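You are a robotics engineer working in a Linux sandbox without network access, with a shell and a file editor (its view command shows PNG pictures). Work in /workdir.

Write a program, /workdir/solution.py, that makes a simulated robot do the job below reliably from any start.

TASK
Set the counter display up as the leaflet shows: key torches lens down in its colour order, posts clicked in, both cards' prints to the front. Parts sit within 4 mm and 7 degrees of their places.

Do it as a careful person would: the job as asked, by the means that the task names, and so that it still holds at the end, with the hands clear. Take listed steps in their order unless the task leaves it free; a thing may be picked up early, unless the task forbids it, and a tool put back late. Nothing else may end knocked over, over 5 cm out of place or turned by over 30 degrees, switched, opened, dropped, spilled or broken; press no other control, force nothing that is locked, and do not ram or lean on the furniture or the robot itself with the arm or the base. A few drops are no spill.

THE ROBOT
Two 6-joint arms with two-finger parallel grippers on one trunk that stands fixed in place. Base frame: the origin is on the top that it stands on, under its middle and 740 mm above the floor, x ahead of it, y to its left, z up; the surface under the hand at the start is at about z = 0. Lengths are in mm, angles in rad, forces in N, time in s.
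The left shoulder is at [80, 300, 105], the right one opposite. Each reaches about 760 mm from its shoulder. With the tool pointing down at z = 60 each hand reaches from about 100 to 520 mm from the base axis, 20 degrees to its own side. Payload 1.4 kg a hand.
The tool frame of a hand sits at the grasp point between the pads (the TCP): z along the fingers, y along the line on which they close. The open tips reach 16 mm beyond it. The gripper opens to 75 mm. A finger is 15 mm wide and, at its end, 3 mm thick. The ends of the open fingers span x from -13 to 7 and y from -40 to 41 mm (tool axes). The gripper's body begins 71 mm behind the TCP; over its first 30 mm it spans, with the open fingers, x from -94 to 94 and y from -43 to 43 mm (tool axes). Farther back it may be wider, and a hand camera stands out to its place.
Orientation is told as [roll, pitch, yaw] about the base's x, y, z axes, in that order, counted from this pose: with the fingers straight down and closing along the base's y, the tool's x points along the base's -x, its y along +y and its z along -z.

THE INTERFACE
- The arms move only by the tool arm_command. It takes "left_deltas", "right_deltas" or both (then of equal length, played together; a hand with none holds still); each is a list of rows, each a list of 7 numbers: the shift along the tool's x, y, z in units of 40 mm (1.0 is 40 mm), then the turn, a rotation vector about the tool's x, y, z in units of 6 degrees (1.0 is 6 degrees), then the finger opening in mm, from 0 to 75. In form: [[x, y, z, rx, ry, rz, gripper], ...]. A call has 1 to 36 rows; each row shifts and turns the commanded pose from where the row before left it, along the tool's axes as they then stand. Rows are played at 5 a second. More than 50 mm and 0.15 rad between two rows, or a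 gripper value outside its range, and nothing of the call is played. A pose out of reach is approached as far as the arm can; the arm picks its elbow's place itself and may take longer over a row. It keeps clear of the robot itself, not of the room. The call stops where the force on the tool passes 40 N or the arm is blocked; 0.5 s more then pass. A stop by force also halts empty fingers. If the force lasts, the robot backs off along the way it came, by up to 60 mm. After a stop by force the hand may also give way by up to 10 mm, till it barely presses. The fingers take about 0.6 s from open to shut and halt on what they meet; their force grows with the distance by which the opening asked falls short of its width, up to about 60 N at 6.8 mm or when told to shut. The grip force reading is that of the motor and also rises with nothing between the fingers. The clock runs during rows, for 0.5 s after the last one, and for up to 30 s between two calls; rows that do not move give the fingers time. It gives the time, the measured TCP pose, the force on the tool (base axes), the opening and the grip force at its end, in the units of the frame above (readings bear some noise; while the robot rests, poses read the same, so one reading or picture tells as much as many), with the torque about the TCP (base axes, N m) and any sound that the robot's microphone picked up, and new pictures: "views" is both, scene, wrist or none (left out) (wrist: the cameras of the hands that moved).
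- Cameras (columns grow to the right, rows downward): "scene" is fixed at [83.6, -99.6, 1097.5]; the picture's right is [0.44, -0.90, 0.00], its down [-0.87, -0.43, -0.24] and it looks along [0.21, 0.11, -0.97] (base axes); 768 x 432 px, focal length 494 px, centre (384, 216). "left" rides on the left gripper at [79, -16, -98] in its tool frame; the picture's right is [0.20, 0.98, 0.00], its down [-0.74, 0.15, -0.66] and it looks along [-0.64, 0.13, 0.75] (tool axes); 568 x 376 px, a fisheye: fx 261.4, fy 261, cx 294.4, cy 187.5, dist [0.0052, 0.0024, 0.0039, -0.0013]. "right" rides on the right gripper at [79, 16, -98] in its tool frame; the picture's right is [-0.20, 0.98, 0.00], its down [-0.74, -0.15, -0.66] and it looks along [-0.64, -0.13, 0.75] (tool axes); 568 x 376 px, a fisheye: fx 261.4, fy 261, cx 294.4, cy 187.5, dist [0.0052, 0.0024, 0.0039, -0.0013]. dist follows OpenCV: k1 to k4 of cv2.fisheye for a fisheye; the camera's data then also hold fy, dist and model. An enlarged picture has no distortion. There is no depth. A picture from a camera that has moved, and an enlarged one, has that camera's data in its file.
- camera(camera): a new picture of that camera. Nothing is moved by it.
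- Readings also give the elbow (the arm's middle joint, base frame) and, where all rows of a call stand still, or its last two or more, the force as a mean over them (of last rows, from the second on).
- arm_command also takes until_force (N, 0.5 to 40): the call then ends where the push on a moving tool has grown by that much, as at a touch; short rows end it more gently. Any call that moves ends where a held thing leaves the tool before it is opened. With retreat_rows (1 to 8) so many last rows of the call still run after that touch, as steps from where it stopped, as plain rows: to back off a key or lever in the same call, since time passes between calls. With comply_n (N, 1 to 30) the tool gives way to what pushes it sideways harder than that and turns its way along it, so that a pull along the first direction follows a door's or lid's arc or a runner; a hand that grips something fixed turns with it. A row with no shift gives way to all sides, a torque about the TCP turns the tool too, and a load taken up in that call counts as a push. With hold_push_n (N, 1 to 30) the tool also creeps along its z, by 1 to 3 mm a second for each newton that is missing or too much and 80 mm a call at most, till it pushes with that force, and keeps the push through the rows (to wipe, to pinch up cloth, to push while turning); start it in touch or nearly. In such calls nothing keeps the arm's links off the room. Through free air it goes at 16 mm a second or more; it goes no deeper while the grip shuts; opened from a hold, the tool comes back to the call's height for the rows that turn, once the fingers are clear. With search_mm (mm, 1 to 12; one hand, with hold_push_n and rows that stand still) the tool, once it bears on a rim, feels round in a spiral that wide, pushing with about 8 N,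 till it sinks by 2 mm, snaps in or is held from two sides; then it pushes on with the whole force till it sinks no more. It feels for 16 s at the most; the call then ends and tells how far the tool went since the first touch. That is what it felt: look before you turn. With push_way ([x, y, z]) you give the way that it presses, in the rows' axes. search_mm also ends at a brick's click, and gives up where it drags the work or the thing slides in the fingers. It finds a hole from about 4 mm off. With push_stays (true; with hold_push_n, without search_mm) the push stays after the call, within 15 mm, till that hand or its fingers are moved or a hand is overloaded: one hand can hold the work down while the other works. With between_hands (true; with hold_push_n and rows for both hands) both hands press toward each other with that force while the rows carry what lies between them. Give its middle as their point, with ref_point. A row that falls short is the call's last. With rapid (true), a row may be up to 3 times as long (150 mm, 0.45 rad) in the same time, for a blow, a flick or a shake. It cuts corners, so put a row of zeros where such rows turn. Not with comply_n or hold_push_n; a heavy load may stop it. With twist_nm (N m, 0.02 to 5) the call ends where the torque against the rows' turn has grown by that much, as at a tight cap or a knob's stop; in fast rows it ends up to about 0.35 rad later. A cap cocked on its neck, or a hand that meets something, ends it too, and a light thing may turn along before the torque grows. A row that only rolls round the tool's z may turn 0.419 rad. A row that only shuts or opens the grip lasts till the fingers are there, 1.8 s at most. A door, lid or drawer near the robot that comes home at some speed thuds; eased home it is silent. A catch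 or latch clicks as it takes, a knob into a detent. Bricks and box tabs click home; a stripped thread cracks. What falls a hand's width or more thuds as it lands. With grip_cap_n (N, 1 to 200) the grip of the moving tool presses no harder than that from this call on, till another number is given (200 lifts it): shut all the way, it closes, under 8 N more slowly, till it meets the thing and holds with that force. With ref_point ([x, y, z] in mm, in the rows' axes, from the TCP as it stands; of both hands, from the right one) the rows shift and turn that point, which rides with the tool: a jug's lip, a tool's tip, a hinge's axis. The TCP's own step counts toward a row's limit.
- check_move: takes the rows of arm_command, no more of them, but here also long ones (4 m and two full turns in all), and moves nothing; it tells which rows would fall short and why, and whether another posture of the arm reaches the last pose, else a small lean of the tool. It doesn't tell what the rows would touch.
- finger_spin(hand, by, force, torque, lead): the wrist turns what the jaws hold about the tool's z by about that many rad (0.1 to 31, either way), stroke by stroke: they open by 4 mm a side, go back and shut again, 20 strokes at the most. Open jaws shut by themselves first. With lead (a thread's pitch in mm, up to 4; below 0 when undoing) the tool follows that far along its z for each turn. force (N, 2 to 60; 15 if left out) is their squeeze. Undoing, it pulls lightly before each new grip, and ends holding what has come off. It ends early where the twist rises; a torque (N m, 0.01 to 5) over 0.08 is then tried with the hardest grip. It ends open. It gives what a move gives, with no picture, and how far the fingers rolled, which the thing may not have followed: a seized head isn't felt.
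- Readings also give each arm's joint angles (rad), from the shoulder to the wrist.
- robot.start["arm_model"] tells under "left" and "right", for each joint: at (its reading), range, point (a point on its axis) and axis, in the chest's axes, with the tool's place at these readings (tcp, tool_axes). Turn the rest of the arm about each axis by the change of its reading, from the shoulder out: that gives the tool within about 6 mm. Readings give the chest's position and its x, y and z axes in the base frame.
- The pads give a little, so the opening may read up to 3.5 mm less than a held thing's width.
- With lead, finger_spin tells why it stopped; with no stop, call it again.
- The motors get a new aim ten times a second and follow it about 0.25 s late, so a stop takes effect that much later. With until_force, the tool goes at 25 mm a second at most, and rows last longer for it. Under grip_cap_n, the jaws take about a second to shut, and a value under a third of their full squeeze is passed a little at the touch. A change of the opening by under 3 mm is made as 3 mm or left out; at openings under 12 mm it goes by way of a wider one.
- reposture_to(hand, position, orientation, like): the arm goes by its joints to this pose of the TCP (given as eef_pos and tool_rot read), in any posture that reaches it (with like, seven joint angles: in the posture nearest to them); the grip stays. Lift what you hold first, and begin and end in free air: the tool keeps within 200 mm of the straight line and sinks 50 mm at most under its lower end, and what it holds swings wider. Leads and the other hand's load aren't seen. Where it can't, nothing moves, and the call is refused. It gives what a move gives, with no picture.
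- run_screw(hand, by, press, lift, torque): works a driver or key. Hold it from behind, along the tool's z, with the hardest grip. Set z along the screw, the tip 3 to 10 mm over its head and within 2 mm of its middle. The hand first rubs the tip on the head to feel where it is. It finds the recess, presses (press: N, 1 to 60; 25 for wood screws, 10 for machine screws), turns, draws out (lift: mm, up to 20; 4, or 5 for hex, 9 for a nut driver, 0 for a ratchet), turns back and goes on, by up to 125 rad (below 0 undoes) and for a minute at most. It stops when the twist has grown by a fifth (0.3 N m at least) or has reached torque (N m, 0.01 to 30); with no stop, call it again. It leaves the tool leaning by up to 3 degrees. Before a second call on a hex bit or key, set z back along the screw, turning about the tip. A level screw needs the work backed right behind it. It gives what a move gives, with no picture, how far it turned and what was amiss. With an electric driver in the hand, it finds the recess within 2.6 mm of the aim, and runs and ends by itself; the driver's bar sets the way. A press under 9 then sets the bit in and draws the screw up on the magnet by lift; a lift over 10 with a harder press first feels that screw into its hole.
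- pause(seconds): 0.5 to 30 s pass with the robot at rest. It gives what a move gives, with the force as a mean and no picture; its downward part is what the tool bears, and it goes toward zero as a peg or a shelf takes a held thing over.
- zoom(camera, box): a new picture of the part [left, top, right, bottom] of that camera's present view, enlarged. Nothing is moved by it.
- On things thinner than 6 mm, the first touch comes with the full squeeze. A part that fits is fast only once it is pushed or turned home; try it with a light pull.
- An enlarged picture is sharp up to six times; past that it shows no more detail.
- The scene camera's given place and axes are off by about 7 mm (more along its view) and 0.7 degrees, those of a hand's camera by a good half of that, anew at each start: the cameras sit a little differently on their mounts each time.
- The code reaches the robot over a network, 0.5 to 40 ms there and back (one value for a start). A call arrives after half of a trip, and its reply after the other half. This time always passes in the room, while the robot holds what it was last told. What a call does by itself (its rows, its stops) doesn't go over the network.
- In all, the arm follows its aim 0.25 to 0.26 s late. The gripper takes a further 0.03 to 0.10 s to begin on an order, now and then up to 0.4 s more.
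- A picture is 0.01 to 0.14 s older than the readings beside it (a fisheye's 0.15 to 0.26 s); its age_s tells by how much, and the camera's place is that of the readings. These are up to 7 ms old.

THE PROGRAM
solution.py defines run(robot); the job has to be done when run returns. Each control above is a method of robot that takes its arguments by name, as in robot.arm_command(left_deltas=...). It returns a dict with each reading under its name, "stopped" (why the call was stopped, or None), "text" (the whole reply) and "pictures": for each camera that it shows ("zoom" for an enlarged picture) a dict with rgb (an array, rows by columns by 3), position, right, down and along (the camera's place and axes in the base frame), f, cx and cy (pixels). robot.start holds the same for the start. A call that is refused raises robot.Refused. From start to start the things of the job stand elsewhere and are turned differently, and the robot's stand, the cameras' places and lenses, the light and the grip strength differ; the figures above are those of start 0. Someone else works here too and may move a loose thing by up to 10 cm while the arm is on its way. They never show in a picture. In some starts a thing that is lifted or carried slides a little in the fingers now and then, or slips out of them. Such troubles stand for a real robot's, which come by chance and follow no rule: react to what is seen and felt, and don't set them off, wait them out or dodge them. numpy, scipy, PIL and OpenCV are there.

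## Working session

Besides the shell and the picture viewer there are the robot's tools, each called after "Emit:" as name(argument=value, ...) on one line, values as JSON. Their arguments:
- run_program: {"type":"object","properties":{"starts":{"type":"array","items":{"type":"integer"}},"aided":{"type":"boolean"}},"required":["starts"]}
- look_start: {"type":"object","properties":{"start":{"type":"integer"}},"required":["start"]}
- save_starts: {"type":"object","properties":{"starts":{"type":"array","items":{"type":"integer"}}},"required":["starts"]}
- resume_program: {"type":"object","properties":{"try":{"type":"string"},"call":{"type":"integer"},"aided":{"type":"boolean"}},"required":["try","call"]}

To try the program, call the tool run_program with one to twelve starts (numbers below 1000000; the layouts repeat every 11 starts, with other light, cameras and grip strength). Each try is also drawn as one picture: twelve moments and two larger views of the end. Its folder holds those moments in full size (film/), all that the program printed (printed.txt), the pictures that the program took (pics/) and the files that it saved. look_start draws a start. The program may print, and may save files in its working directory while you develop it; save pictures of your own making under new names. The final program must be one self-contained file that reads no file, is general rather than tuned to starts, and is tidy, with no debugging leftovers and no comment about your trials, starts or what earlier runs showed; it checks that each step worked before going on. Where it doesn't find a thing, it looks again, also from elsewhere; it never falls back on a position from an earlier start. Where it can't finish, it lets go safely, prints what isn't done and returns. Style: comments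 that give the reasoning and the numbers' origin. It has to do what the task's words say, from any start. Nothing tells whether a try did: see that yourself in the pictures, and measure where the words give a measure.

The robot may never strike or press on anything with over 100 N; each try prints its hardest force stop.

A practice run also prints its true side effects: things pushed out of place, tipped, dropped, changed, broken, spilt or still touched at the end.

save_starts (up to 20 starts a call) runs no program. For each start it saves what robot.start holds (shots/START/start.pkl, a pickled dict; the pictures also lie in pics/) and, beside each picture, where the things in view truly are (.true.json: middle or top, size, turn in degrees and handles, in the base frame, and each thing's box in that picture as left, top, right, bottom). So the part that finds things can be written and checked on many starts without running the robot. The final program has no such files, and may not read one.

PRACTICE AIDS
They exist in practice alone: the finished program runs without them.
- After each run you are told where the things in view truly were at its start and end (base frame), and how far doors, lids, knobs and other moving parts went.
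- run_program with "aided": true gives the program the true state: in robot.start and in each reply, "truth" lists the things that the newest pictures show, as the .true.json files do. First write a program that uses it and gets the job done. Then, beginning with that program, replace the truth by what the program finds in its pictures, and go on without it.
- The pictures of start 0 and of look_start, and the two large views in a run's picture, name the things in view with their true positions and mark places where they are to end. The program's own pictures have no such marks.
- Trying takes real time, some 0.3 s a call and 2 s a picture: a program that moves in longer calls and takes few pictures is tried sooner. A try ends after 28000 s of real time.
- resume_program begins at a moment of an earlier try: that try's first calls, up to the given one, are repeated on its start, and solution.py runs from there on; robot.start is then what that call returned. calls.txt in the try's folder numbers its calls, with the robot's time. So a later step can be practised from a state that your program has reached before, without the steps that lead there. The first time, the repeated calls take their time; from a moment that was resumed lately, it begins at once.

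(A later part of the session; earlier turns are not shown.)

```bash
cd /workdir && cat src/h_cell.py
```

```text
# ----------------------------------------------------------------------------
# The work place: what stands where, and looking at it
# ----------------------------------------------------------------------------
# Each picture of a hand's camera seems to be taken from a slightly different place, since no shape is exact.
# With that in the belief, a picture tells mainly how the things in it lie to each other.
PICTURE_ERROR = spread(0.5, 0.7, 0.1, 0.1)


class Cell:
    def __init__(self, robot):
        self.robot, self.belief, self.random = robot, Belief(), np.random.default_rng(0)
        self.hands = {side: Hand(self, side, robot.start) for side in ("left", "right")}
        self.left, self.right = self.hands.values()
        self.lenses = robot.start["pictures"]
        self.scene_camera = Frame(self.belief, camera_in(self.lenses["scene"]), spread(7, 12, 0.7, 0.7))
        for side, hand in self.hands.items():
            hand.camera = Frame(self.belief, inv(hand.aim) @ camera_in(self.lenses[side]), spread(4, 4, 0.5, 0.5), hand)
        for hand in self.hands.values():
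            hand.lens = Frame(self.belief, np.eye(4), PICTURE_ERROR, hand.camera)
        self.things, self.lost, self.mirages, self.origins, self.tints = [], {}, [], {}, {}
        self.snapped = self.stirred = False
        # The room's side wall can be as near as 180 mm to the right arm, but the hand starts clear of it.
        self.side_wall, self.far_left = min(-440, self.right.pose[1, 3] - 120), None

    def add(self, kind):
        self.things.append(Thing(self.belief, kind))
        return self.things[-1]

    def call(self, control, **arguments):
        try:
            reply = getattr(self.robot, control)(**arguments)
        except self.robot.Refused as refusal:
            raise Trouble(f"{control} was refused: {refusal}") from refusal
        for hand in self.hands.values():
            if control != "zoom":
                hand.take(reply)
        self.stirred = control == "arm_command"
        self.snapped |= any("heard" in line and ("snap" in line or "click" in line) for line in reply.get("text", "").splitlines())
        return reply

    def other(self, hand):
        return self.left if hand is self.right else self.right

    def free_hands(self):
        return [hand for hand in self.hands.values() if hand.held is None]

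    def group(self, thing):
        """The thing, and all that stands on it."""
        return [thing] + [other for other in self.things if other is not thing and other.found and other.rides_on(thing)]

    def lose(self, thing):
        """Till the thing is found again, the hands keep over all places within 100 mm of where it was."""
        points = np.vstack([apply(member.pose, member.shape.box) for member in self.group(thing)])
        reach, top = norm(points[:, :2] - thing.centre[:2], axis=1).max() + 100, np.ptp(points[:, 2])
        self.lost[thing] = (shift(*thing.centre[:2], top / 2), np.array([reach, reach, top / 2, reach]))
        for member in self.group(thing):
            member.doubt(self.belief.P, 1)
        thing.put(thing.pose, NUDGED, NUDGED)
        thing.found = False

    def fixed_blocks(self):
        """The pole between the arms with its foot and head, the arms' feet, and the walls (the back one 680 mm off or more)."""
        blocks = [block((-60, 38), (-40, 40), (0, 1000), 40), block((-66, 66), (-66, 66), (0, 50), 66),
                  block((-300, 60), (-110, 110), (430, 1000)), block((680, 900), (-1500, 1500), (0, 1500)),
                  block((-500, 900), (self.side_wall - 200, self.side_wall), (0, 1500))]
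        for hand in self.hands.values():
            blocks += placed(hand.local, [block((-38, 38), (-102, 102), (0, 8)), block((-40, 40), (-40, 40), (0, 70), 40)])
        if self.far_left is None:
            # Till they are found, the rack's posts and the leaflet may stand anywhere in these two zones.
            return blocks + [block((300, 700), (-900, 1200), (0, 165)), block((500, 700), (-900, 1200), (0, 290))]
        # Beyond the job's things lies other work: low parts, and a leaflet of its own behind them.
        return blocks + [block((100, 700), (self.far_left, 1500), (0, 60)), block((460, 700), (self.far_left, 1500), (0, 290))]

    def thing_blocks(self, without=()):
        return [b for thing in self.things if thing.known and not any(thing.rides_on(w) for w in without)
                for b in thing.blocks()] + [zone for thing, zone in self.lost.items() if not thing.found]

    def obstacles(self, hand, transit=False, more=()):
        """All that a hand may meet. On its way it keeps over the height of a lying part, which may have moved."""
        return Obstacles(self.fixed_blocks() + self.thing_blocks([hand]) + self.other(hand).blocks() + list(more), 35 if transit else 0)

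    def bodies(self):
        return [thing for thing in self.things if thing.known] + self.left.bodies() + self.right.bodies() + [Fixture(POLE_SHAPE, np.eye(4))]

    def view(self, hand, points):
        """An enlarged picture of these points from a hand's camera, or with None from the scene camera."""
        camera, name = (hand.camera, hand.side) if hand else (self.scene_camera, "scene")
        lens, c = self.lenses[name], apply(inv(camera.pose), points)
        size = np.array(lens["rgb"].shape[1::-1])
        off_axis = np.arctan2(norm(c[:, :2], axis=1), c[:, 2])
        # The fisheye's radius is its angle to within 1 %. Beyond 50 degrees a flat picture is stretched too much.
        radius = np.minimum(off_axis, 50 * DEG) if hand else np.tan(np.minimum(off_axis, 60 * DEG))
        uv = unit(c[:, :2]) * radius[:, None] * lens["f"] + [lens["cx"], lens["cy"]]
        low, high = uv.min(0).clip(0, size), uv.max(0).clip(0, size)
        half = np.maximum((high - low) / 2 + 6, 32)
        middle = (low + high) / 2
        corners = np.r_[(middle - half).clip(0, size - 40), (middle + half).clip(40, size)]
        # A picture is up to 0.26 s old, and the arm ends its move as much later than its last row.
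        if self.stirred:
            time.sleep(0.4)
        picture = self.call("zoom", camera=name, box=[int(v) for v in corners])["pictures"]["zoom"]
        if hand:
            # The picture tells where the camera was read, and so where the arm had crept to by then.
            hand.read(camera_in(picture) @ inv(camera.home))
            self.belief.fade(hand.lens.part, 0.0, np.diag(PICTURE_ERROR ** 2))
        return View(picture, hand.lens if hand else camera, self.bodies(), self.tints.get(name, 0.0))

    def close_view(self, hand, things, margin=12):
        points = np.vstack([apply(thing.pose, thing.shape.box) for thing in things])
        return self.view(hand, (points[:, None] + margin * np.vstack([np.eye(3), -np.eye(3)])).reshape(-1, 3))

    def wide_view(self, hand, points=None):
        """A view of much of the table, from which the camera's colour cast is learnt."""
        view = self.view(hand, apply(hand.camera.pose, box((-1, 1), (-1, 1), [0.8])) if points is None else points)
        tint = tint_of(view)
        if tint is not None:
            view.tint = self.tints[hand.side if hand else "scene"] = tint
        return view

    def calibrate(self, hand):
        """Finds how the camera truly sits on the hand, from the hand's own fingers."""
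        reading = pose_in(self.call("pause", seconds=0.5), hand.side)
        picture = self.call("zoom", camera=hand.side, box=[150, 100, 430, 376])["pictures"]["zoom"]
        hand.camera.home = inv(reading) @ camera_in(picture)
        view = View(picture, hand.camera, hand.bodies())
        fit = Fit(view, view.scene[:2], self.belief.P).seek()
        if fit.match > GOOD_MATCH:
            fit.accept()
        return fit.match > GOOD_MATCH

    def follow(self, view, things, least=0.0):
        """Corrects the belief about a thing, and others that stand on it, by a view. Tells whether they are there,
        for which their edges and half their colours may have to come to some least share."""
        first, fits = things[0], []
        # The arm that holds it, or else the one that looks, may be off too, unless this view has just shown it true.
        arms = [hand for hand in self.hands.values() if first.rides_on(hand) != view.camera.rides_on(hand)
                and (first.rides_on(hand) or not view.anchored)]
        # It is sought ever farther off; a farther place has to fit clearly better.
        for slack, enough in ((0, 0.86), (1, 0.8), (3, 0)):
            P = self.belief.P.copy()
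            for frame in arms + things:
                frame.doubt(P, slack)
            fit = Fit(view, things, P).seek(4 if slack else 2)
            fits.append((fit.worth - 0.05 * len(fits), fit))
            if fit.worth > enough - 0.1 * first.shape.smooth:
                break
        fit = max(fits, key=lambda fit: fit[0])[1]
        # A step that is taken to lie one cup along from where it is still meets two thirds of its edges.
        if first.kind in STEPS and fit.match < 0.86:
            along, pitch = np.arange(len(fit.x)) == first.part.start, CUPS[1] - CUPS[0]
            rivals = [Fit(view, things, fit.P + np.diag(along * pitch ** 2)) for _ in range(2)]
            for rival, by in zip(rivals, (pitch, -pitch)):
                rival.refine(fit.x + along * by, (4, 2.5, 1.5, 0.8))
            fit = max([fit] + rivals, key=lambda rival: rival.match + 0.08 * (rival is fit))
        # A smooth thing has only its outline, for part of which other edges may pass, so its colour has to show too.
        if fit.match < GOOD_MATCH or fit.surprise > 40 or (first.shape.smooth and fit.match < 0.85 and colour_match(fit) < 0.25):
            return False
        if least and fit.match + colour_match(fit) / 2 < least:
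            return False
        fit.accept()
        view.anchored = True
        return True

    def viewpoints(self, hand, points, weights, distances, favour, avoid):
        """Free postures that show many of the points, the best first, each with its worth."""
        n, random = 8000, self.random
        along = unit(random.normal(size=(n, 3)) - 0.8 * Z)
        eyes = points[random.choice(len(points), n, p=weights / weights.sum())] - along * random.uniform(*distances, (n, 1))
        cameras = from_axes(unit(np.cross(along, random.normal(size=(n, 3)))), along, eyes)
        # The fingers fill the picture's lower part, so the camera aims 10 degrees beyond the points.
        cameras = cameras @ turn(x=-10 * DEG)
        q = hand.posture(cameras @ inv(hand.camera.local))
        keep = leeway(q) > 0.08
        q, cameras, along = q[keep], cameras[keep], along[keep]
        seen = apply(inv(cameras), points)
        inside = (np.abs(seen[..., :2]).max(2) < 0.6 * seen[..., 2]) & (norm(seen, axis=2) < 1.5 * distances[1])
        liking = (1 - 0.08 * norm(q - hand.q, axis=1)) * (1 if favour is None else favour(along))
        best, obstacles = [], self.obstacles(hand, True, avoid)
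        for some in np.array_split(np.argsort(-(inside @ weights) * liking), 8):
            if len(some) and len(best) < 25:
                best += list(some[hand.clearance(q[some], obstacles, hand.opening, load=hand.load()) > 25])
        scene = [thing for thing in self.things if thing.known and not thing.rides_on(hand)] + self.other(hand).bodies()
        scene.append(Fixture(POLE_SHAPE, np.eye(4)))
        result = []
        for k in best[:25]:
            tool = cameras[k] @ inv(hand.camera.local)
            eye = Eye(Fixture(None, cameras[k]), 300, 0)
            own = [Fixture(body.shape, tool @ body.local) for body in hand.bodies()[:3]]
            shows = inside[k] & (eye.cast(eye.pixels(points), scene + own)[0] > seen[k, :, 2] - 30)
            result.append((shows @ weights * liking[k], q[k]))
        return sorted(result, key=lambda r: -r[0])

    def move_to_see(self, hands, points, weights, distances, favour=None, avoid=()):
        """Takes one of the hands to where its camera shows the points, and returns it; favour rates the ways of looking."""
        options = [(*option, hand) for hand in hands for option in self.viewpoints(hand, points, weights, distances, favour, avoid)[:3]]
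        for worth, q, hand in sorted(options, key=lambda option: -option[0]):
            if worth > 0:
                try:
                    hand.travel(q)
                    return hand
                except NoWay:
                    continue
        raise NoWay("no free place to look from")

    def in_sight(self, hand, thing):
        """The share of the thing that a hand's camera, or the scene camera, should have before it, unhidden."""
        eye, points = Eye(hand.camera if hand else self.scene_camera, 300, 0), apply(thing.pose, thing.kind.points)
        seen = apply(inv(eye.camera.pose), points)
        depth = eye.cast(eye.pixels(points), [body for body in self.bodies() if body not in self.group(thing)])[0]
        return np.mean((np.abs(seen[:, :2]).max(1) < 0.8 * seen[:, 2]) & (depth > seen[:, 2] - 15))

    def unlikely(self, thing, spot):
        """Whether a spot is far from where the thing fell, among the other work, or where it has proved not to be."""
        if thing.fell and norm(spot - self.lost[thing][0][:3, 3]) > 300:
            return True
        # The job's parts lie up to 360 mm to the left of their leaflet, and may be moved by 100 mm.
        if any(other.kind is LEAFLET and other.known and spot[1] > other.centre[1] + 500 for other in self.things):
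            return True
        return any(kind is thing.kind and norm(spot - mirage) < 50 for kind, mirage in self.mirages)

    def discover(self, hand, view, things, attempt):
        """Seeks in a wide view those of the things that are not known, and looks closer at the likeliest spots.
        In later attempts it asks for less. Returns the kinds and spots that remain in doubt."""
        pixels, doubtful = pixel_grid((0, 0), view.size - 1, 2), []
        missing = {thing.kind: thing for thing in things if not thing.known}
        colours = new_colours(view, pixels, (), any(thing.fell for thing in missing.values()))
        spots = [(*resting_poses(view, self.group(thing), spot)[0][:2], kind)
                 for kind, thing in missing.items() for spot in blobs(view, thing, colours, pixels)[:8]]
        # The leaflet and the rack come first, since their prints resemble the parts; else the best match gets a spot.
        for score, pose, kind in sorted(spots, key=lambda spot: -spot[0] - (spot[2] in (LEAFLET, RACK))):
            thing = next((thing for thing in things if thing.kind is kind and not thing.known), None)
            spot = apply(pose, kind.sketch.centre)
            if thing is None or score < (0.05 if thing.fell else 0.25 if attempt < 4 else 0.12):
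                continue
            if attempt < 9 and self.unlikely(thing, spot):
                continue
            # What is known explains a spot, and so does the foot of the leaflet's stand.
            known = [other for other in self.things if other.known]
            if view.cast(view.pixels([spot]), known)[1][0] >= 0 and not thing.fell or any(
                    other.kind is LEAFLET and room(kind, pose[None], other.blocks())[0] < -20 for other in known):
                continue
            there = [Fixture(member.kind.sketch, pose @ inv(thing.pose) @ member.pose) for member in self.group(thing)]
            rivals = [other for other in things if not other.known and (other is thing or {kind, other.kind} == set(STEPS))]
            # From high above one step passes for the other, or for one that is upside down, so a hand has to look.
            # So it has where the scene camera keeps seeing a thing's colours but not its shape.
            if hand is None and kind in STEPS and (thing.fell or len(rivals) > 1) or recognise(
                    self.close_view(hand, there, 25), [self.group(other) for other in rivals], spot,
                    (thing.fell or kind.shape.smooth) * (BEYOND_CHANCE - attempt / 100)) or hand is None and attempt > 11 and not thing.known:
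                doubtful.append((kind, spot))
        return doubtful

    def take_bearings(self, hand, most):
        """Calibrates an arm on the largest few known things that its camera has in sight."""
        loose = [thing for thing in self.things if thing.known and thing.parent is None and thing.kind is not LEAFLET
                 and self.in_sight(hand, thing) > 0.5]
        for thing in sorted(loose, key=lambda thing: -norm(thing.shape.box[-1]) / norm(thing.centre - hand.camera.pose[:3, 3]))[:most]:
            group = self.group(thing)
            self.follow(self.close_view(hand, group, 30), group)

    def uncover(self, points, weights):
        """Turns the free arms so that they hide as little as they can of the points from the scene camera."""
        eye = self.scene_camera.pose[:3, 3]
        for hand in self.free_hands():
            q = np.array([hand.q] + [(swing, lean, *hand.rest[2:]) for swing in np.arange(-1.2, 1.3, 0.3) for lean in (-0.65, -0.3, 0)])
            frames = hand.frames_at(q)
            centres = np.concatenate([hand.link_centres(frames), apply(frames[6], hand.OUTLIERS)], 1)
            hidden = (norm(np.cross(centres[:, :, None] - eye, unit(points - eye)), axis=3) < 80).any(1) @ weights
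            hidden[1:] += 0.02 * weights.sum() + np.where(hand.clearance(q[1:], self.obstacles(hand, True), hand.opening) > 25, 0, np.inf)
            if hidden.argmin():
                hand.travel(q[hidden.argmin()])

    def oversight(self, hand, view, points):
        """The chance that a thing at each of these points on the table would have been missed in a view."""
        pixels = view.pixels(points)
        owner = view.cast(pixels, view.scene)[1]
        chance = np.array([0.9 if body not in self.things else 0.35 if body.kind is LEAFLET else 0.15 for body in view.scene] + [0.35])[owner]
        chance[(owner < 0) & (colours_at(view, pixels[None])[0] == NAMES.index("table"))] = 0.15
        if hand:
            chance = np.maximum(chance, np.clip(norm(points - view.camera.pose[:3, 3], axis=1) / 300 - 1.5, 0, 1))
        return np.where(view.holds(pixels, 30), chance, 1)

    def search(self, things, hands_first=False):
        """Finds things by the scene camera and the free hands' cameras in turn, each time looking where none has yet."""
        points = box(np.arange(20, 640, 40), np.arange(TABLE_TOP[0, 1] + 70, self.far_left or 720, 40), [10])

        def around(spot, radius):
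            return np.exp(-(norm(points - spot, axis=1) / radius) ** 2)

        reach = np.min([norm(points - hand.local[:3, 3], axis=1) for hand in self.hands.values()], 0)
        weights, hints, followed = np.where((reach > 80) & (reach < 620), 0.01, 0.001), [], []
        weights += sum(around(self.lost[thing][0][:3, 3], 110) for thing in things if thing in self.lost)
        for attempt in range(2 * hands_first, 27):
            missing = [thing for thing in things if not thing.known]
            if not missing:
                return
            if attempt == 11 and any(thing.kind in STEPS for thing in missing):
                # It may have been taken for the other step.
                for step in [thing for thing in self.things if thing.kind in STEPS and thing.known and thing.parent is None]:
                    self.lose(step)
            known = [thing.centre for thing in self.things if thing.known]
            hints = [(kind, spot) for kind, spot in hints if any(thing.kind is kind for thing in missing)
                     and all(norm(spot - centre) > 40 for centre in known) and sum(norm(spot - other) < 60 for other in followed) < 2]
            # The job's things lie near each other.
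            likely = weights * (0.2 + np.max([0 * weights] + [around(centre, 250) for centre in known], 0))
            try:
                if attempt % 3 == 0 or attempt == 1:
                    self.uncover(points, likely)
                    hand, zones = None, [box((0, 620), (y - 300, y + 300), (0, 100)) for y in (-400, 50, 500)]
                else:
                    if hints:
                        followed.append(hints.pop(0)[1])
                        likely = around(followed[-1], 80)
                    hand, zones = self.move_to_see(self.free_hands(), points, likely, (260, 480)), [None]
                    self.take_bearings(hand, 2)
            except NoWay:
                weights = np.sqrt(weights * weights.max())
                continue
            missed = 1
            for zone in zones:
                view = self.wide_view(hand, zone)
                hints += self.discover(hand, view, missing, attempt)
                missed = np.minimum(missed, self.oversight(hand, view, points))
            # A thing is made out best where all of it shows, so a point's worst neighbour counts too.
            weights *= np.sqrt(missed * [missed[norm(points - point, axis=1) < 60].max() for point in points])
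            if self.far_left is None:
                # The job's things stand clear of the side wall, the rack by 310 mm or more.
                self.side_wall = min([self.side_wall] + [thing.centre[1] - (310 if thing.kind is RACK else 180) for thing in things if thing.known])
        missing = [thing for thing in things if not thing.known]
        for thing in missing:
            # What was known once and can't be found as it lay may have been knocked over.
            thing.fell = thing in self.lost
        if missing:
            raise Trouble("not found: " + ", ".join(thing.name for thing in missing))
```

```bash
cd /workdir && ls runs/051_start194 | head -30; grep -n "left the tool" -r runs/05*_start*/calls.txt runs/04*_start*/calls.txt | head -20; sed -n 135,150p runs/051_start194/calls.txt | cut -c1-300; cat dev/hooks.py | head -120; pgrep -fa sim.py
```

```text
calls.txt
film
film.png
log.txt
look
pics
printed.txt
snap
solution.py
start.pkl
state
135 173.7 s arm_command
136 174.1 s zoom
137 175.1 s arm_command
138 175.5 s zoom
139 176.6 s arm_command
140 177.3 s arm_command
141 178.6 s arm_command
142 179.9 s arm_command
143 180.3 s zoom
144 185.3 s arm_command
145 189.0 s arm_command
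146 190.2 s arm_command
147 190.7 s zoom
148 192.1 s zoom
149 195.1 s arm_command
150 195.8 s arm_command
"""dev-only instrumentation, appended to the sources in practice runs"""
import builtins,pickle,time,sys,os,traceback
import warnings;warnings.filterwarnings('ignore',message='Gimbal')
np.set_printoptions(precision=2,suppress=True,linewidth=220)
LIMIT=3000
class Dev:
    n=0;calls=0;t=0;log=None;t0=time.time();truth=None;view=None;cell=None
def note(*a):
    if Dev.log is None: Dev.log=open('log.txt','w')
    Dev.log.write('[%d c%d %.0fs] '%(Dev.n,Dev.calls,time.time()-Dev.t0)+' '.join(str(v) for v in a)+'\n');Dev.log.flush()
def brief(T): return '(%.0f %.0f %.0f | %s)'%(*T[:3,3],' '.join('%.0f'%v for v in Rotation.from_matrix(T[:3,:3]).as_euler('xyz',degrees=True)))
class Wrapped:
    def __init__(s,robot): s.r=robot;s.start=robot.start;s.Refused=robot.Refused;Dev.truth=robot.start.get('truth');RESUME or pickle.dump(robot.start,open('start.pkl','wb'))
    def __getattr__(s,name):
        def f(**k):
            if time.time()-Dev.t0>LIMIT: raise SystemError('too long')
            Dev.calls+=1;r=getattr(s.r,name)(**k);Dev.truth=r.get('truth') or Dev.truth
            if name=='zoom': Dev.picture=r['pictures']['zoom'];Dev.cam=k['camera']
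            else:
                Dev.reply={a:b for a,b in r.items() if a not in('pictures','truth')}
                extra=[l for l in r['text'].split('\n') if not l.startswith(('time','left_','right_','chest','left joints','right joints')) and 'stops so far' not in l]
                if extra or r['stopped']: note('  >>',name,r['stopped'],extra)
            return r
        return f
def overlay(view,marks,x=None):
    b=view.camera.belief;x0=b.x
    if x is not None: b.x=x
    im=getattr(view,'im',None)
    if im is None: im=np.clip(view.rgb[:,:,::-1]*1.15,0,255).astype(np.uint8)
    for m in marks:
        for p,o in zip(m.projection()[0],m.agreement()): cv2.circle(im,tuple(np.round(p*16).astype(int).clip(-99999,99999)),14,(0,255,0) if o else (0,0,255),-1,cv2.LINE_AA,4)
    b.x=x0;view.im=im;return im
_vi=View.__init__
def _view_init(s,*a):
    _vi(s,*a);Dev.n+=1;s.n=Dev.n;Dev.view=s
View.__init__=_view_init
def snapshot(name=None):
    c=Dev.cell;os.makedirs('snap',exist_ok=True)
    d=dict(x=c.belief.x,P=c.belief.P.astype(np.float64),picture={k:v for k,v in Dev.picture.items() if k!='rgb'},png=cv2.imencode('.png',Dev.picture['rgb'])[1],cam=Dev.cam,truth=Dev.truth,
      things=[(t.name,t.found,t.home,t.slack,None if t.parent is None else (t.parent.side if isinstance(t.parent,Arm) else c.things.index(t.parent))) for t in c.things],
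      hands={k:(h.q,h.levers,h.opening,h.camera.home,h.aim,None if h.held is None else c.things.index(h.held)) for k,h in c.hands.items()},scene=c.scene_camera.home,wall=c.side_wall,far_left=c.far_left,tints=c.tints)
    pickle.dump(d,open('snap/%s.pkl'%(name or '%03d'%Dev.n),'wb'))
_cv=Cell.view
def _cell_view(s,*a,**k):
    v=_cv(s,*a,**k);Dev.cell=s;snapshot();return v
Cell.view=_cell_view
_seek=Fit.seek
def _fit_seek(s,*a,**k):
    r=_seek(s,*a,**k)
    if not getattr(Dev,'quiet',False):
        os.makedirs('look',exist_ok=True);im=overlay(s.view,s.marks,s.x);cv2.imwrite('look/%03d.jpg'%s.view.n,im)
        b=s.belief;before=[inv(s.view.camera.pose)@t.pose for t in s.things];x0=b.x;b.x=s.x;after=[inv(s.view.camera.pose)@t.pose for t in s.things];b.x=x0
        note('  fit',Dev.cam,getattr(s.things[0],'name','finger')+'+'*(len(s.things)-1),'match %.2f surprise %.0f n %d'%(s.match,s.surprise,sum(map(len,s.marks))),'moved',' '.join('%.1f/%.1f'%(apart(p,q)[0],apart(p,q)[1]/DEG) for p,q in zip(before[:1],after)))
    return r
Fit.seek=_fit_seek
_rec=recognise
def recognise(view,groups,spot,wary):
    Dev.quiet=True
    try: doubt=_rec(view,groups,spot,wary)
    finally: Dev.quiet=False
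    group=([g for g in groups if g[0].found]+groups)[0];r=group[0].found
    f=Fit(view,group,view.camera.belief.P);f.refine(f.start,(.8,));os.makedirs('look',exist_ok=True);cv2.imwrite('look/%03d.jpg'%view.n,overlay(view,f.marks,f.x))
    note('  rec',Dev.cam,group[0].name,spot.round(),r,'match %.2f colour %.2f'%(f.match,colour_match(f)) if r else '',brief(group[0].pose) if r else 'doubt' if doubt else '');return doubt
TRUE={'base':'display base','post':'display post','cap':'post cap'}
def versus(t):
    n='key torch' if 'torch' in t.name else TRUE.get(t.name,t.name);c=[x for x in Dev.truth or [] if x['name']==n]
    if not c: return ''
    x=min(c,key=lambda x:norm(x['centre']-t.centre));y=np.arctan2(t.pose[1,0],t.pose[0,0])/DEG
    return 'vs truth %s'%(t.centre-x['centre']).round(1)+('' if 'torch' in n else ' yaw %.1f tilt %s'%((y-x['yaw']+180)%360-180,x['tilt']))

def _named():
    G=globals();N={}
    for k,v in G.items():
        if isinstance(v,type) and v.__module__==Belief.__module__: N['class',k]=v
    for v in list(G.values())+list(TORCHES.values()):
        if isinstance(v,Kind): N['kind',v.name]=v;N['shape',v.name]=v.shape
    return N
def save(name=None):
    c=Dev.cell;os.makedirs('state',exist_ok=True);ids={id(v):k for k,v in _named().items()};ids[id(c.robot)]=('robot',)
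    class P(pickle.Pickler):
        def persistent_id(s,o): return ids.get(id(o))
    with open('state/%s.pkl'%(name or Dev.calls),'wb') as f: P(f).dump((c,Dev.n,Dev.calls,Dev.truth))
def restore(robot,path):
    N=_named();N['robot',]=robot
    class U(pickle.Unpickler):
        def persistent_load(s,k): return N[tuple(k)]
    c,Dev.n,Dev.calls,Dev.truth=U(open(path,'rb')).load();Dev.cell=c;return c

_pr=Hand.press
def _press(s,posture,point,force):
    r=_pr(s,posture,point,force);note('    press',force,'F',Dev.reply[s.side+'_contact_force'],'moved',(s.pose[:3,3]-s.frames_at(posture)[6][:3,3]).round(1),'open',s.opening);return r
Hand.press=_press

def traced(cls,names):
    for name in names:
        def wrap(f,name=name):
            def g(s,*a,**k):
                def show(v): return v.side if isinstance(v,Arm) else v.name if isinstance(v,Thing) else ''
                note('>',name,*filter(None,map(show,(s,)+a)))
                try: r=f(s,*a,**k)
                except Trouble as e: note('<',name,'TROUBLE',e);raise
                if name in('lower',): note('<',name,r)
                return r
            return g
        setattr(cls,name,wrap(getattr(cls,name)))
traced(Worker,['take','grip','set_in','hand_over','lay_down','move','clear_away','lower','let_go','second_eye','press_home','press_anew']);traced(Hand,['park'])
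_ns=Plan.next_step
def _next(s,seat,*a,**k):
    r=_ns(s,seat,*a,**k);note('PLAN',s.thing.name,r[0].side,r[1],'cost %.1f'%s.cost,'at',brief(s.thing.pose),brief(r[2][0]) if r[1]=='take' else '');return r
Plan.next_step=_next
_gl=Hand.glide
def _glide(s,pose,*a,**k):
    r=_gl(s,pose,*a,**k);d=to_vector(inv(pose)@s.pose);note('    glide',s.side,brief(pose),'miss',(s.pose[:3,3]-pose[:3,3]).round(1),'%.1f'%(norm(d[3:])/DEG),'F',r[s.side+'_contact_force'],'open',s.opening);return r
Hand.glide=_glide
_br=Worker.bring
def _bring(s,thing,seat):
    _br(s,thing,seat);d,a=seat.miss(thing);note('DONE',thing.name,'miss %.1f %.1f'%(d,a/DEG),versus(thing))
Worker.bring=_bring
for _n in('take','set_in','hand_over','lay_down'):
    def _w(f):
```

```bash
cd /workdir && cat src/i_plan.py && cat dev/mk.py dev/ed.py
```

```text
# ----------------------------------------------------------------------------
# Choosing hands and grasps
# ----------------------------------------------------------------------------
class Seat:
    """Where a part belongs: its pose on a parent, how deep it goes in there, other parts that guide it, and
    how high above its place a catch holds it till it is pressed."""

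    def __init__(self, parent, local, depth, guides=(), catch=0.0):
        self.parent, self.local, self.depth, self.guides, self.catch = parent, local, depth, guides, catch
        self.clicked = False

    @property
    def pose(self):
        return self.parent.pose @ self.local

    def miss(self, thing):
        """How far a thing's middle and its turn are off."""
        middle = shift(*thing.shape.centre)
        return min((apart(self.pose @ twin @ middle, thing.pose @ middle) for twin in thing.kind.twins), key=lambda m: m[1])

    def receive(self, thing):
        slack = CAUGHT if self.catch else SPUN if thing.shape.smooth else LIFTED
        spun = yaw_of(inv(self.pose) @ thing.pose) * thing.shape.smooth
        thing.put(self.pose @ shift(z=self.catch * (not self.clicked)) @ turn(z=spun), slack / 2, slack, self.parent)
        thing.seat = self

    def holds(self, thing, distance, angle):
        fast = self.clicked or not self.catch
        return thing.seat is self and thing.known and fast and all(np.less(self.miss(thing), (distance, angle * DEG)))


def shortfall(value, least, ample):
    """A cost that is 0 from ample on, grows to 4 at least, and bars what lies under that."""
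    return np.where(value > least, 4 * (np.maximum(ample - value, 0) / (ample - least)) ** 2, np.inf)


def strain(value, last, least, ample):
    """Like shortfall, but what lies between last and least is still tried when nothing else is left."""
    return np.minimum(shortfall(value, least, ample), 40 + shortfall(value, last, least))


def room(kind, poses, blocks):
    """The gap between a thing at these poses and some blocks, up to 150 mm."""
    return Obstacles(blocks, -np.inf).clearance(apply(poses, kind.points), 0, 150)


class Plan:
    """The next step that brings a thing toward its seat.

    Working back from the seat, it keeps for each hand and grasp the cost of finishing and the step that begins
    it: setting the thing in, handing it over, or laying it on the table to take it anew. A torch lies on the
    flats by which it has to be set in, and many parts lie out of the reach of the hand that sets them.
    After a failure, chance costs up to whim keep it from trying the same again."""

    def __init__(self, cell, thing, whim=0.0, without=()):
        self.cell, self.thing, self.whim = cell, thing, whim
        self.holder = thing.parent if isinstance(thing.parent, Hand) else None
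        # A fallen thing may have been taken so oddly that the other hand needs one of the better makeshifts too.
        self.usual = thing.kind.grasps + [grasp for grasp in thing.kind.makeshifts if thing.fell and grasp[3] < 5]
        self.grasps = self.usual + (thing.kind.makeshifts if self.holder is None else [self.holder.grasp()])
        self.tools, self.widths, self.openings, costs = map(np.array, zip(*self.grasps))
        self.blocks = cell.fixed_blocks() + cell.thing_blocks([thing, *without])
        self.obstacles = Obstacles(self.blocks)
        own = Obstacles(placed(inv(thing.pose), [b for member in cell.group(thing) for b in member.blocks()]), -np.inf)
        self.costs = {}
        for hand in cell.hands.values():
            gaps = np.minimum(hand.hand_clearance(self.tools, own, self.openings, True),
                              hand.hand_clearance(self.tools, own, self.widths + 8, True))
            self.costs[hand] = np.where(gaps > 1, costs + whim * cell.random.random(len(costs)), np.inf)
            if self.holder:
                self.costs[hand][-1] = 0 if hand is self.holder else np.inf

    def access(self, hand, poses, lift, openings):
        """What it costs to have the thing at each pose in each grasp, and lifted from there (poses x grasps)."""
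        tools = np.asarray(poses)[:, None] @ self.tools
        able = np.isfinite(self.costs[hand]) & (apply(tools, (-44, 0, -100))[..., 2] > 50)
        q = hand.posture(np.array([tools[able], moved(tools[able], lift * Z)]))
        costs, openings = strain(leeway(q).min(0), 0.005, 0.03, 0.25), np.broadcast_to(openings, able.shape)[able]
        for refused in hand.refusals:
            costs += 8 * (np.abs(q[0] - refused).max(1) < 0.2)
        reached = np.flatnonzero(np.isfinite(costs))
        for k in np.array_split(reached, range(1000, len(reached), 1000)) if len(reached) else ():
            costs[k] += strain(np.minimum(hand.clearance(q[0, k], self.obstacles, openings[k], True),
                                          hand.clearance(q[1, k], self.obstacles, openings[k]) + 1), -2, 0.8, 6)
        result = np.full(able.shape, np.inf)
        result[able] = costs
        return result + self.whim * self.cell.random.random((len(result), 1))

    def taking(self, hand, poses, lift=30):
        return self.access(hand, poses, lift, self.openings) + self.costs[hand]

    def leaving(self, hand, poses, lift=30):
        return self.access(hand, poses, lift, released(self.widths))

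    def picking(self, hand):
        """What each grasp costs where the thing is now. Where room is short, the fingers open less."""
        poses, lift = [self.thing.pose], self.thing.seat.depth + 15 if self.thing.seat else 30
        return np.minimum(self.taking(hand, poses, lift), self.leaving(hand, poses, lift) + self.costs[hand] + 3)[0]

    def weakness(self, hand, poses):
        """A cost for the grasps in which the hand can't press hard on the thing at these poses."""
        q = np.nan_to_num(hand.posture(np.asarray(poses)[:, None] @ self.tools))
        return (46 - hand.strength(q, poses[0][:3, 3])) / 6

    def offer(self, hand, costs, step):
        """Keeps the best of some ways to finish (ways x grasps) where they beat the ones known."""
        for grasp in np.flatnonzero(costs.min(0) < self.finish[hand]):
            way = costs[:, grasp].argmin()
            self.finish[hand][grasp], self.steps[hand][grasp] = costs[way, grasp], step(way)

    def handovers(self, giver, taker, wanted):
        """Tries poses in the air between the arms, for the taker's best grasps and the giver's wanted ones."""
        random, worth = self.cell.random, self.finish[taker] + self.costs[taker]
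        if not (wanted.any() and np.isfinite(worth).any()):
            return
        tools = moved(np.tile(np.eye(4), (2500, 1, 1)), random.uniform((150, -110, 90), (340, 110, 210), (2500, 3)))
        tools[:, :3, :3] = Rotation.from_quat(random.normal(size=(2500, 4))).as_matrix()
        back = shift(*40 * FINGER_BACK)
        costs = shortfall(leeway(taker.posture(np.array([tools, tools @ back]))).min(0), 0.05, 0.3)
        tools, costs = tools[np.isfinite(costs)], costs[np.isfinite(costs)]

        def pairs():
            for second in np.argsort(worth)[:np.isfinite(worth).sum()]:
                hand = Obstacles(placed(self.tools[second], taker.hand_blocks(self.openings[second])), -np.inf)
                pair = shortfall(giver.hand_clearance(self.tools[wanted], hand, released(self.widths[wanted]), True), 3, 12)
                if np.isfinite(pair).any():
                    yield second, np.flatnonzero(wanted)[np.isfinite(pair)], pair[np.isfinite(pair)]

        for second, firsts, pair in itertools.islice(pairs(), 8):
            poses = tools @ inv(self.tools[second])
            held = poses[:, None] @ self.tools[firsts]
            q = giver.posture(np.array([held, held @ back]))
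            total = np.full((len(poses), len(self.tools)), np.inf)
            total[:, firsts] = shortfall(leeway(q).min(0), 0.05, 0.3) + costs[:, None] + pair + worth[second] + 4
            # The rest of the arms is checked only for the best few poses of each grasp.
            checked = np.full(total.shape, np.inf)
            for k, first in enumerate(firsts):
                best = [way for way in np.argsort(total[:, first])[:6] if total[way, first] < self.finish[giver][first]]
                if best:
                    gaps = np.minimum(giver.clearance(q[0, best, k], self.obstacles, 75),
                                      taker.clearance(taker.posture(tools[best]), self.obstacles, 75))
                    checked[best, first] = total[best, first] + shortfall(gaps, 15, 35)
            self.offer(giver, checked, lambda way: ("hand over", poses[way], self.grasps[second]))

    def set_downs(self):
        """Tries free places on the table, in each rest in which the thing is no more than twice as high as wide."""
        kind, random, finish = self.thing.kind, self.cell.random, {hand: costs.copy() for hand, costs in self.finish.items()}
        for rest, oddness in zip(kind.rests, kind.oddness):
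            size = np.ptp(apply(rest, kind.shape.box), axis=0)
            if size[2] > 2 * size[:2].min():
                continue
            x, y, yaw = random.uniform((150, -450, 0), (470, 450, 2 * np.pi), (900, 3)).T
            poses = on_table(x, y, yaw) @ shift(*-apply(rest, kind.shape.centre)[:2]) @ rest
            costs = shortfall(room(kind, poses, self.blocks), 20, 55) + 10 * oddness + 6
            best = np.argsort(costs)[:min(200, np.isfinite(costs).sum())]
            if len(best):
                poses, costs = poses[best], costs[best]
                costs += np.min([(self.taking(hand, poses) + finish[hand]).min(1) for hand in finish], 0)
                for hand in finish:
                    self.offer(hand, self.leaving(hand, poses) + costs[:, None], lambda way: ("lay down", poses[way]))

    def aim_for(self, seat):
        """Begins with the grasps in which a hand can set the thing in directly."""
        twins, flats = self.thing.kind.twins, self.thing.kind.flats
        unsteady = np.zeros(len(self.tools)) if flats is None else 30.0 * (np.abs(self.tools[:, :3, 1] @ flats) < 0.9)
        if self.holder:
            unsteady[-1] += 6 * self.holder.failures
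        self.finish, self.steps = {hand: np.full(len(self.tools), np.inf) for hand in self.costs}, {hand: {} for hand in self.costs}
        for hand in self.costs:
            poses = [seat.pose @ twin for twin in twins]
            costs = self.leaving(hand, poses, seat.depth + 12) + unsteady + (self.weakness(hand, poses) if seat.catch else 0)
            self.offer(hand, costs, lambda way: ("set in", seat, twins[way]))

    def next_step(self, seat):
        """The hand, and what it is to do: (hand, "take", grasp) or the step that begins the cheapest finish."""
        hands = list(self.costs)
        if self.holder:
            begin = {hand: np.r_[np.full(len(self.tools) - 1, np.inf), self.costs[hand][-1]] for hand in hands}
        else:
            begin = {hand: self.picking(hand) for hand in hands}
        # A makeshift is worth following up only if it reaches the thing where it is now.
        for hand in hands:
            self.costs[hand][(np.arange(len(self.tools)) >= len(self.usual)) & np.isinf(begin[hand])] = np.inf
        self.aim_for(seat)
        # Each round lets the thing change hands or grasps once more; that is worth it only while the way is dear.
        for limit in (7, 16, 26, np.inf):
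            hand = min(hands, key=lambda hand: (begin[hand] + self.finish[hand]).min())
            grasp = (begin[hand] + self.finish[hand]).argmin()
            self.cost = begin[hand][grasp] + self.finish[hand][grasp]
            if self.cost < limit:
                return (hand, *(self.steps[hand][grasp] if self.holder else ("take", self.grasps[grasp])))
            if limit < np.inf:
                for giver, taker in (hands, hands[::-1]):
                    self.handovers(giver, taker, np.isfinite(self.costs[giver] if limit == 16 else begin[giver]))
                if limit > 7:
                    self.set_downs()
        raise NoWay(f"no grasp brings the {self.thing.name} to its place")
"""python3 dev/mk.py STAGES [RESUME]: writes solution.py = sources + hooks + dev/x_all.py"""
import sys;sys.path.insert(0,'/workdir/dev')
from build import source
s=source();open('/workdir/dev/lib.py','w').write(s)
h=open('/workdir/dev/hooks.py').read()
open('/workdir/dev/libh.py','w').write(s+'\n\n'+h)
a=sys.argv[1:]
head='STAGES=list(%s)\nRESUME=%r\n'%(a[0] if a else 'range(16)','/workdir/runs/%s/state/%s.pkl'%(a[1],a[2]) if len(a)>1 else None)
open('/workdir/solution.py','w').write(s+'\n\n'+h+'\n\n'+head+open('/workdir/dev/x_all.py').read())
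def sub(f,a,b,n=1):
    f=f if f.startswith('/') else '/workdir/'+f
    s=open(f).read();assert a in s,(f,a);open(f,'w').write(s.replace(a,b,n))
def span(f,a,b,new):
    """replace from the start of a up to the start of b (None: the end)"""
    f=f if f.startswith('/') else '/workdir/'+f
    s=open(f).read();i=s.index(a);j=len(s) if b is None else s.index(b,i);open(f,'w').write(s[:i]+new+s[j:])
```

```bash
cd /workdir && grep -n "left the tool" runs/0[45]*_start*/log.txt | cut -c1-330 | head -20; echo; grep -n -B12 -A25 "left the tool" runs/051_start194/log.txt | cut -c1-260 | head -70; sed -n 120,200p dev/hooks.py; cat dev/x_all.py
```

```text
runs/040_start13/log.txt:137:[79 c127 307s]   >> arm_command stopped in row 11 (right hand): the held thing left the tool; the commanded pose is now the measured one ['stopped in row 11 (right hand): the held thing left the tool; the commanded pose is now the measured one']
runs/047_start2003/log.txt:136:[77 c120 348s]   >> arm_command stopped in row 13 (right hand): the held thing left the tool; the commanded pose is now the measured one ['stopped in row 13 (right hand): the held thing left the tool; the commanded pose is now the measured one']
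runs/047_start2007/log.txt:116:[60 c99 264s]   >> arm_command stopped in row 6 (right hand): the held thing left the tool; the commanded pose is now the measured one ['stopped in row 6 (right hand): the held thing left the tool; the commanded pose is now the measured one']
runs/048_start185/log.txt:339:[129 c264 633s]   >> arm_command stopped in row 6 (left hand): the held thing left the tool; the commanded pose is now the measured one ['stopped in row 6 (left hand): the held thing left the tool; the commanded pose is now the measured one']
runs/048_start189/log.txt:339:[119 c270 611s]   >> arm_command stopped in row 1 (left hand): the held thing left the tool; the commanded pose is now the measured one ['stopped in row 1 (left hand): the held thing left the tool; the commanded pose is now the measured one']
runs/048_start189/log.txt:564:[175 c459 1002s]   >> arm_command stopped in row 4 (left hand): the held thing left the tool; the commanded pose is now the measured one ['stopped in row 4 (left hand): the held thing left the tool; the commanded pose is now the measured one']
runs/051_start194/log.txt:164:[77 c145 326s]   >> arm_command stopped in row 14 (right hand): the held thing left the tool; the commanded pose is now the measured one ['stopped in row 14 (right hand): the held thing left the tool; the commanded pose is now the measured one']
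runs/051_start194/log.txt:165:[77 c145 326s] < set_in TROUBLE the right arm stopped short: stopped in row 14 (right hand): the held thing left the tool; the commanded pose is now the measured one
runs/051_start194/log.txt:166:[77 c145 326s] SAY the right arm stopped short: stopped in row 14 (right hand): the held thing left the tool; the commanded pose is now the measured one; trying again
runs/051_start197/log.txt:116:[69 c108 315s]   >> arm_command stopped in row 6 (right hand): the held thing left the tool; the commanded pose is now the measured one ['stopped in row 6 (right hand): the held thing left the tool; the commanded pose is now the measured one']
runs/051_start197/log.txt:263:[127 c238 569s]   >> arm_command stopped in row 7 (left hand): the held thing left the tool; the commanded pose is now the measured one ['stopped in row 7 (left hand): the held thing left the tool; the commanded pose is now the measured one']
runs/051_start199/log.txt:476:[156 c378 769s]   >> arm_command stopped in row 5 (left hand): the held thing left the tool; the commanded pose is now the measured one ['stopped in row 5 (left hand): the held thing left the tool; the commanded pose is now the measured one']
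runs/051_start199/log.txt:495:[164 c396 807s]   >> arm_command stopped in row 15 (left hand): the held thing left the tool; the commanded pose is now the measured one ['stopped in row 15 (left hand): the held thing left the tool; the commanded pose is now the measured one']
runs/051_start205/log.txt:173:[73 c130 364s]   >> arm_command stopped in row 8 (right hand): the held thing left the tool; the commanded pose is now the measured one ['stopped in row 8 (right hand): the held thing left the tool; the commanded pose is now the measured one']
runs/051_start205/log.txt:381:[124 c285 681s]   >> arm_command stopped in row 6 (left hand): the held thing left the tool; the commanded pose is now the measured one ['stopped in row 6 (left hand): the held thing left the tool; the commanded pose is now the measured one']
runs/051_start205/log.txt:403:[133 c308 915s]   >> arm_command stopped in row 3 (left hand): the held thing left the tool; the commanded pose is now the measured one ['stopped in row 3 (left hand): the held thing left the tool; the commanded pose is now the measured one']
runs/051_start205/log.txt:404:[133 c308 915s] < lay_down TROUBLE the left arm stopped short: stopped in row 3 (left hand): the held thing left the tool; the commanded pose is now the measured one
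runs/051_start205/log.txt:405:[133 c308 915s] SAY the left arm stopped short: stopped in row 3 (left hand): the held thing left the tool; the commanded pose is now the measured one; trying again

152-[74 c134 307s] > take right tall step
153-[74 c134 307s] > grip right tall step
154-[75 c136 312s]   fit right tall step match 0.92 surprise 1 n 401 moved 1.2/0.2
155-[75 c137 312s]     glide right (275 -486 54 | -180 12 112) miss [0.3 0.  1.1] 0.5 F [0.9, -1.7, 1.1] open 52.1
156-[76 c138 314s]   fit right tall step match 0.94 surprise 1 n 332 moved 1.0/0.0
157-[76 c139 314s]     glide right (274 -483 30 | -180 12 112) miss [-0.9 -0.3  1.3] 0.4 F [2.2, -2.2, 0.3] open 52.1
158-[76 c140 315s]     glide right (274 -483 30 | -180 12 112) miss [-0.4 -0.6  0.3] 0.1 F [0.2, -0.7, -0.1] open 52.1
159-[76 c142 317s]     glide right (273 -482 60 | -180 12 112) miss [-0.2  1.3 -2.7] 0.6 F [0.5, -0.5, -1.5] open 39.7
160-[77 c143 318s]   fit right tall step match 0.92 surprise 0 n 332 moved 0.5/0.1
161-[77 c143 318s] STATE 143
162-[77 c143 318s] PLAN tall step right set in cost 0.0 at (274 -484 27 | 0 -0 112) 
163-[77 c143 318s] > set_in right
164:[77 c145 326s]   >> arm_command stopped in row 14 (right hand): the held thing left the tool; the commanded pose is now the measured one ['stopped in row 14 (right hand): the held thing left the tool; the commanded pose is now the measured one']
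165:[77 c145 326s] < set_in TROUBLE the right arm stopped short: stopped in row 14 (right hand): the held thing left the tool; the commanded pose is now the measured one
166:[77 c145 326s] SAY the right arm stopped short: stopped in row 14 (right hand): the held thing left the tool; the commanded pose is now the measured one; trying again
167-[77 c145 327s] PLAN tall step right set in cost 0.4 at (321 -289 60 | -2 -0 145) 
168-[77 c145 327s] > set_in right
169-[78 c147 330s]   fit right base+ match 0.81 surprise 2 n 414 moved 1.5/0.2
170-[78 c147 331s]   fit right base+ match 0.79 surprise 0 n 415 moved 1.4/0.2
171-[78 c147 332s]   fit right base+ match 0.78 surprise 1 n 391 moved 1.4/0.3
172-[79 c148 334s]   fit right tall step match 0.40 surprise 0 n 287 moved 0.5/0.0
173-[79 c148 336s]   fit right tall step match 0.47 surprise 7 n 264 moved 5.3/13.1
174-[79 c148 338s]   fit right tall step match 0.40 surprise 0 n 283 moved 1.1/1.8
175-[79 c148 339s]   UNSEEN tall step
176-[79 c149 342s]     glide right (307 -254 54 | 180 12 154) miss [ 2.8  1.6 24.4] 2.9 F [-1.2, 0.2, 20.2] open 33.5
177-[79 c150 343s]     glide right (307 -254 54 | 180 12 154) miss [ 4.9  2.4 19.5] 2.6 F [-3.1, 1.1, 27.1] open 34.2
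178-[79 c151 343s]     glide right (307 -254 54 | 180 12 154) miss [ 3.8  1.3 17. ] 2.0 F [-4.4, 1.8, 33.1] open 34.3
179-[79 c152 344s]     glide right (307 -254 54 | 180 12 154) miss [ 3.9  1.5 17. ] 2.4 F [-1.7, 2.9, 35.6] open 34.4
180-[79 c153 345s]     glide right (307 -254 54 | 180 12 154) miss [ 4.   1.1 16.9] 2.3 F [-1.4, 1.7, 36.6] open 34.4
181-[79 c153 345s] > second_eye right
182-[79 c154 350s] > lower right
183-[79 c155 352s]   >> arm_command stopped in row 1 (right hand): the force on the tool passed its limit at 41 N (the readings are from after the stop); the commanded pose is now the measured one ['stopped in row 1 (right hand): the force on the tool passed i
184-[79 c155 352s] < lower TROUBLE the right arm stopped short: stopped in row 1 (right hand): the force on the tool passed its limit at 41 N (the readings are from after the stop); the commanded pose is now the measured one
185-[79 c156 354s]   >> arm_command stopped in row 10 (right hand): the force on the tool passed its limit at 42 N (the readings are from after the stop); the commanded pose is now the measured one ['stopped in row 10 (right hand): the force on the tool passed
186-[79 c156 354s] < set_in TROUBLE the right arm stopped short: stopped in row 10 (right hand): the force on the tool passed its limit at 42 N (the readings are from after the stop); the commanded pose is now the measured one
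187-[79 c156 354s] SAY the right arm stopped short: stopped in row 10 (right hand): the force on the tool passed its limit at 42 N (the readings are from after the stop); the commanded pose is now the measured one; trying again
188-[79 c156 355s] PLAN tall step right set in cost 7.4 at (304 -255 49 | -1 1 155) 
189-[79 c156 355s] > set_in right
190-[80 c158 358s]   fit right base+ match 0.81 surprise 1 n 430 moved 1.3/0.2
191-[80 c158 359s]   fit right base+ match 0.82 surprise 0 n 427 moved 1.3/0.2
    def _w(f):
        def g(s,*a,**k):
            r=f(s,*a,**k);save();note('STATE',Dev.calls);return r
        return g
    setattr(Worker,_n,_w(getattr(Worker,_n)))

_fo=Cell.follow
def _follow(s,view,things,*a):
    r=_fo(s,view,things,*a)
    if not r: note('  UNSEEN',things[0].name)
    return r
Cell.follow=_follow

def print(*a,**k):
    if a and str(a[0]).endswith('trying again'): note('SAY',*a)
    else: builtins.print(*a,**k)
_run=run
_init=Job.__init__
def _job_init(s,r): _init(s,r);Dev.cell=s
Job.__init__=_job_init
traced(Job,['survey','read_leaflet','place_base','complete','draw_rack_near','return_rack','withdraw']);traced(Worker,['look_over','put_all_down']);traced(Cell,['lose'])
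def dump():
    for t in Dev.cell.things: note(t.name,t.known,brief(t.pose),versus(t))
_pb=Job.place_base
def _place_base(s):
    note(s.order);dump();save();note('STATE',Dev.calls);_pb(s);save();note('STATE',Dev.calls)
Job.place_base=_place_base
def run(robot):
    w=Wrapped(robot)
    try:
        if RESUME:
            c=restore(w,RESUME)
            if not any(t.seat and t.parent is not c.rack for t in c.things) and not any(h.held for h in c.hands.values()): c.place_base()
            for k in STAGES: c.fill(*c.places[k])
            if STAGES[-1]==15: c.complete(c.places);c.return_rack();c.withdraw();print(c.undone(c.places))
        else: _run(w)
    except Exception: note(traceback.format_exc());print('exception')
    finally:
        dump();save('end')
        c=Dev.cell
        print('real %.0f s;'%(time.time()-Dev.t0),'misses',' '.join('%.1f/%.0f'%(s.miss(p)[0],s.miss(p)[1]/DEG) for s,ps in c.places for p in ps if p.seat is s))
```

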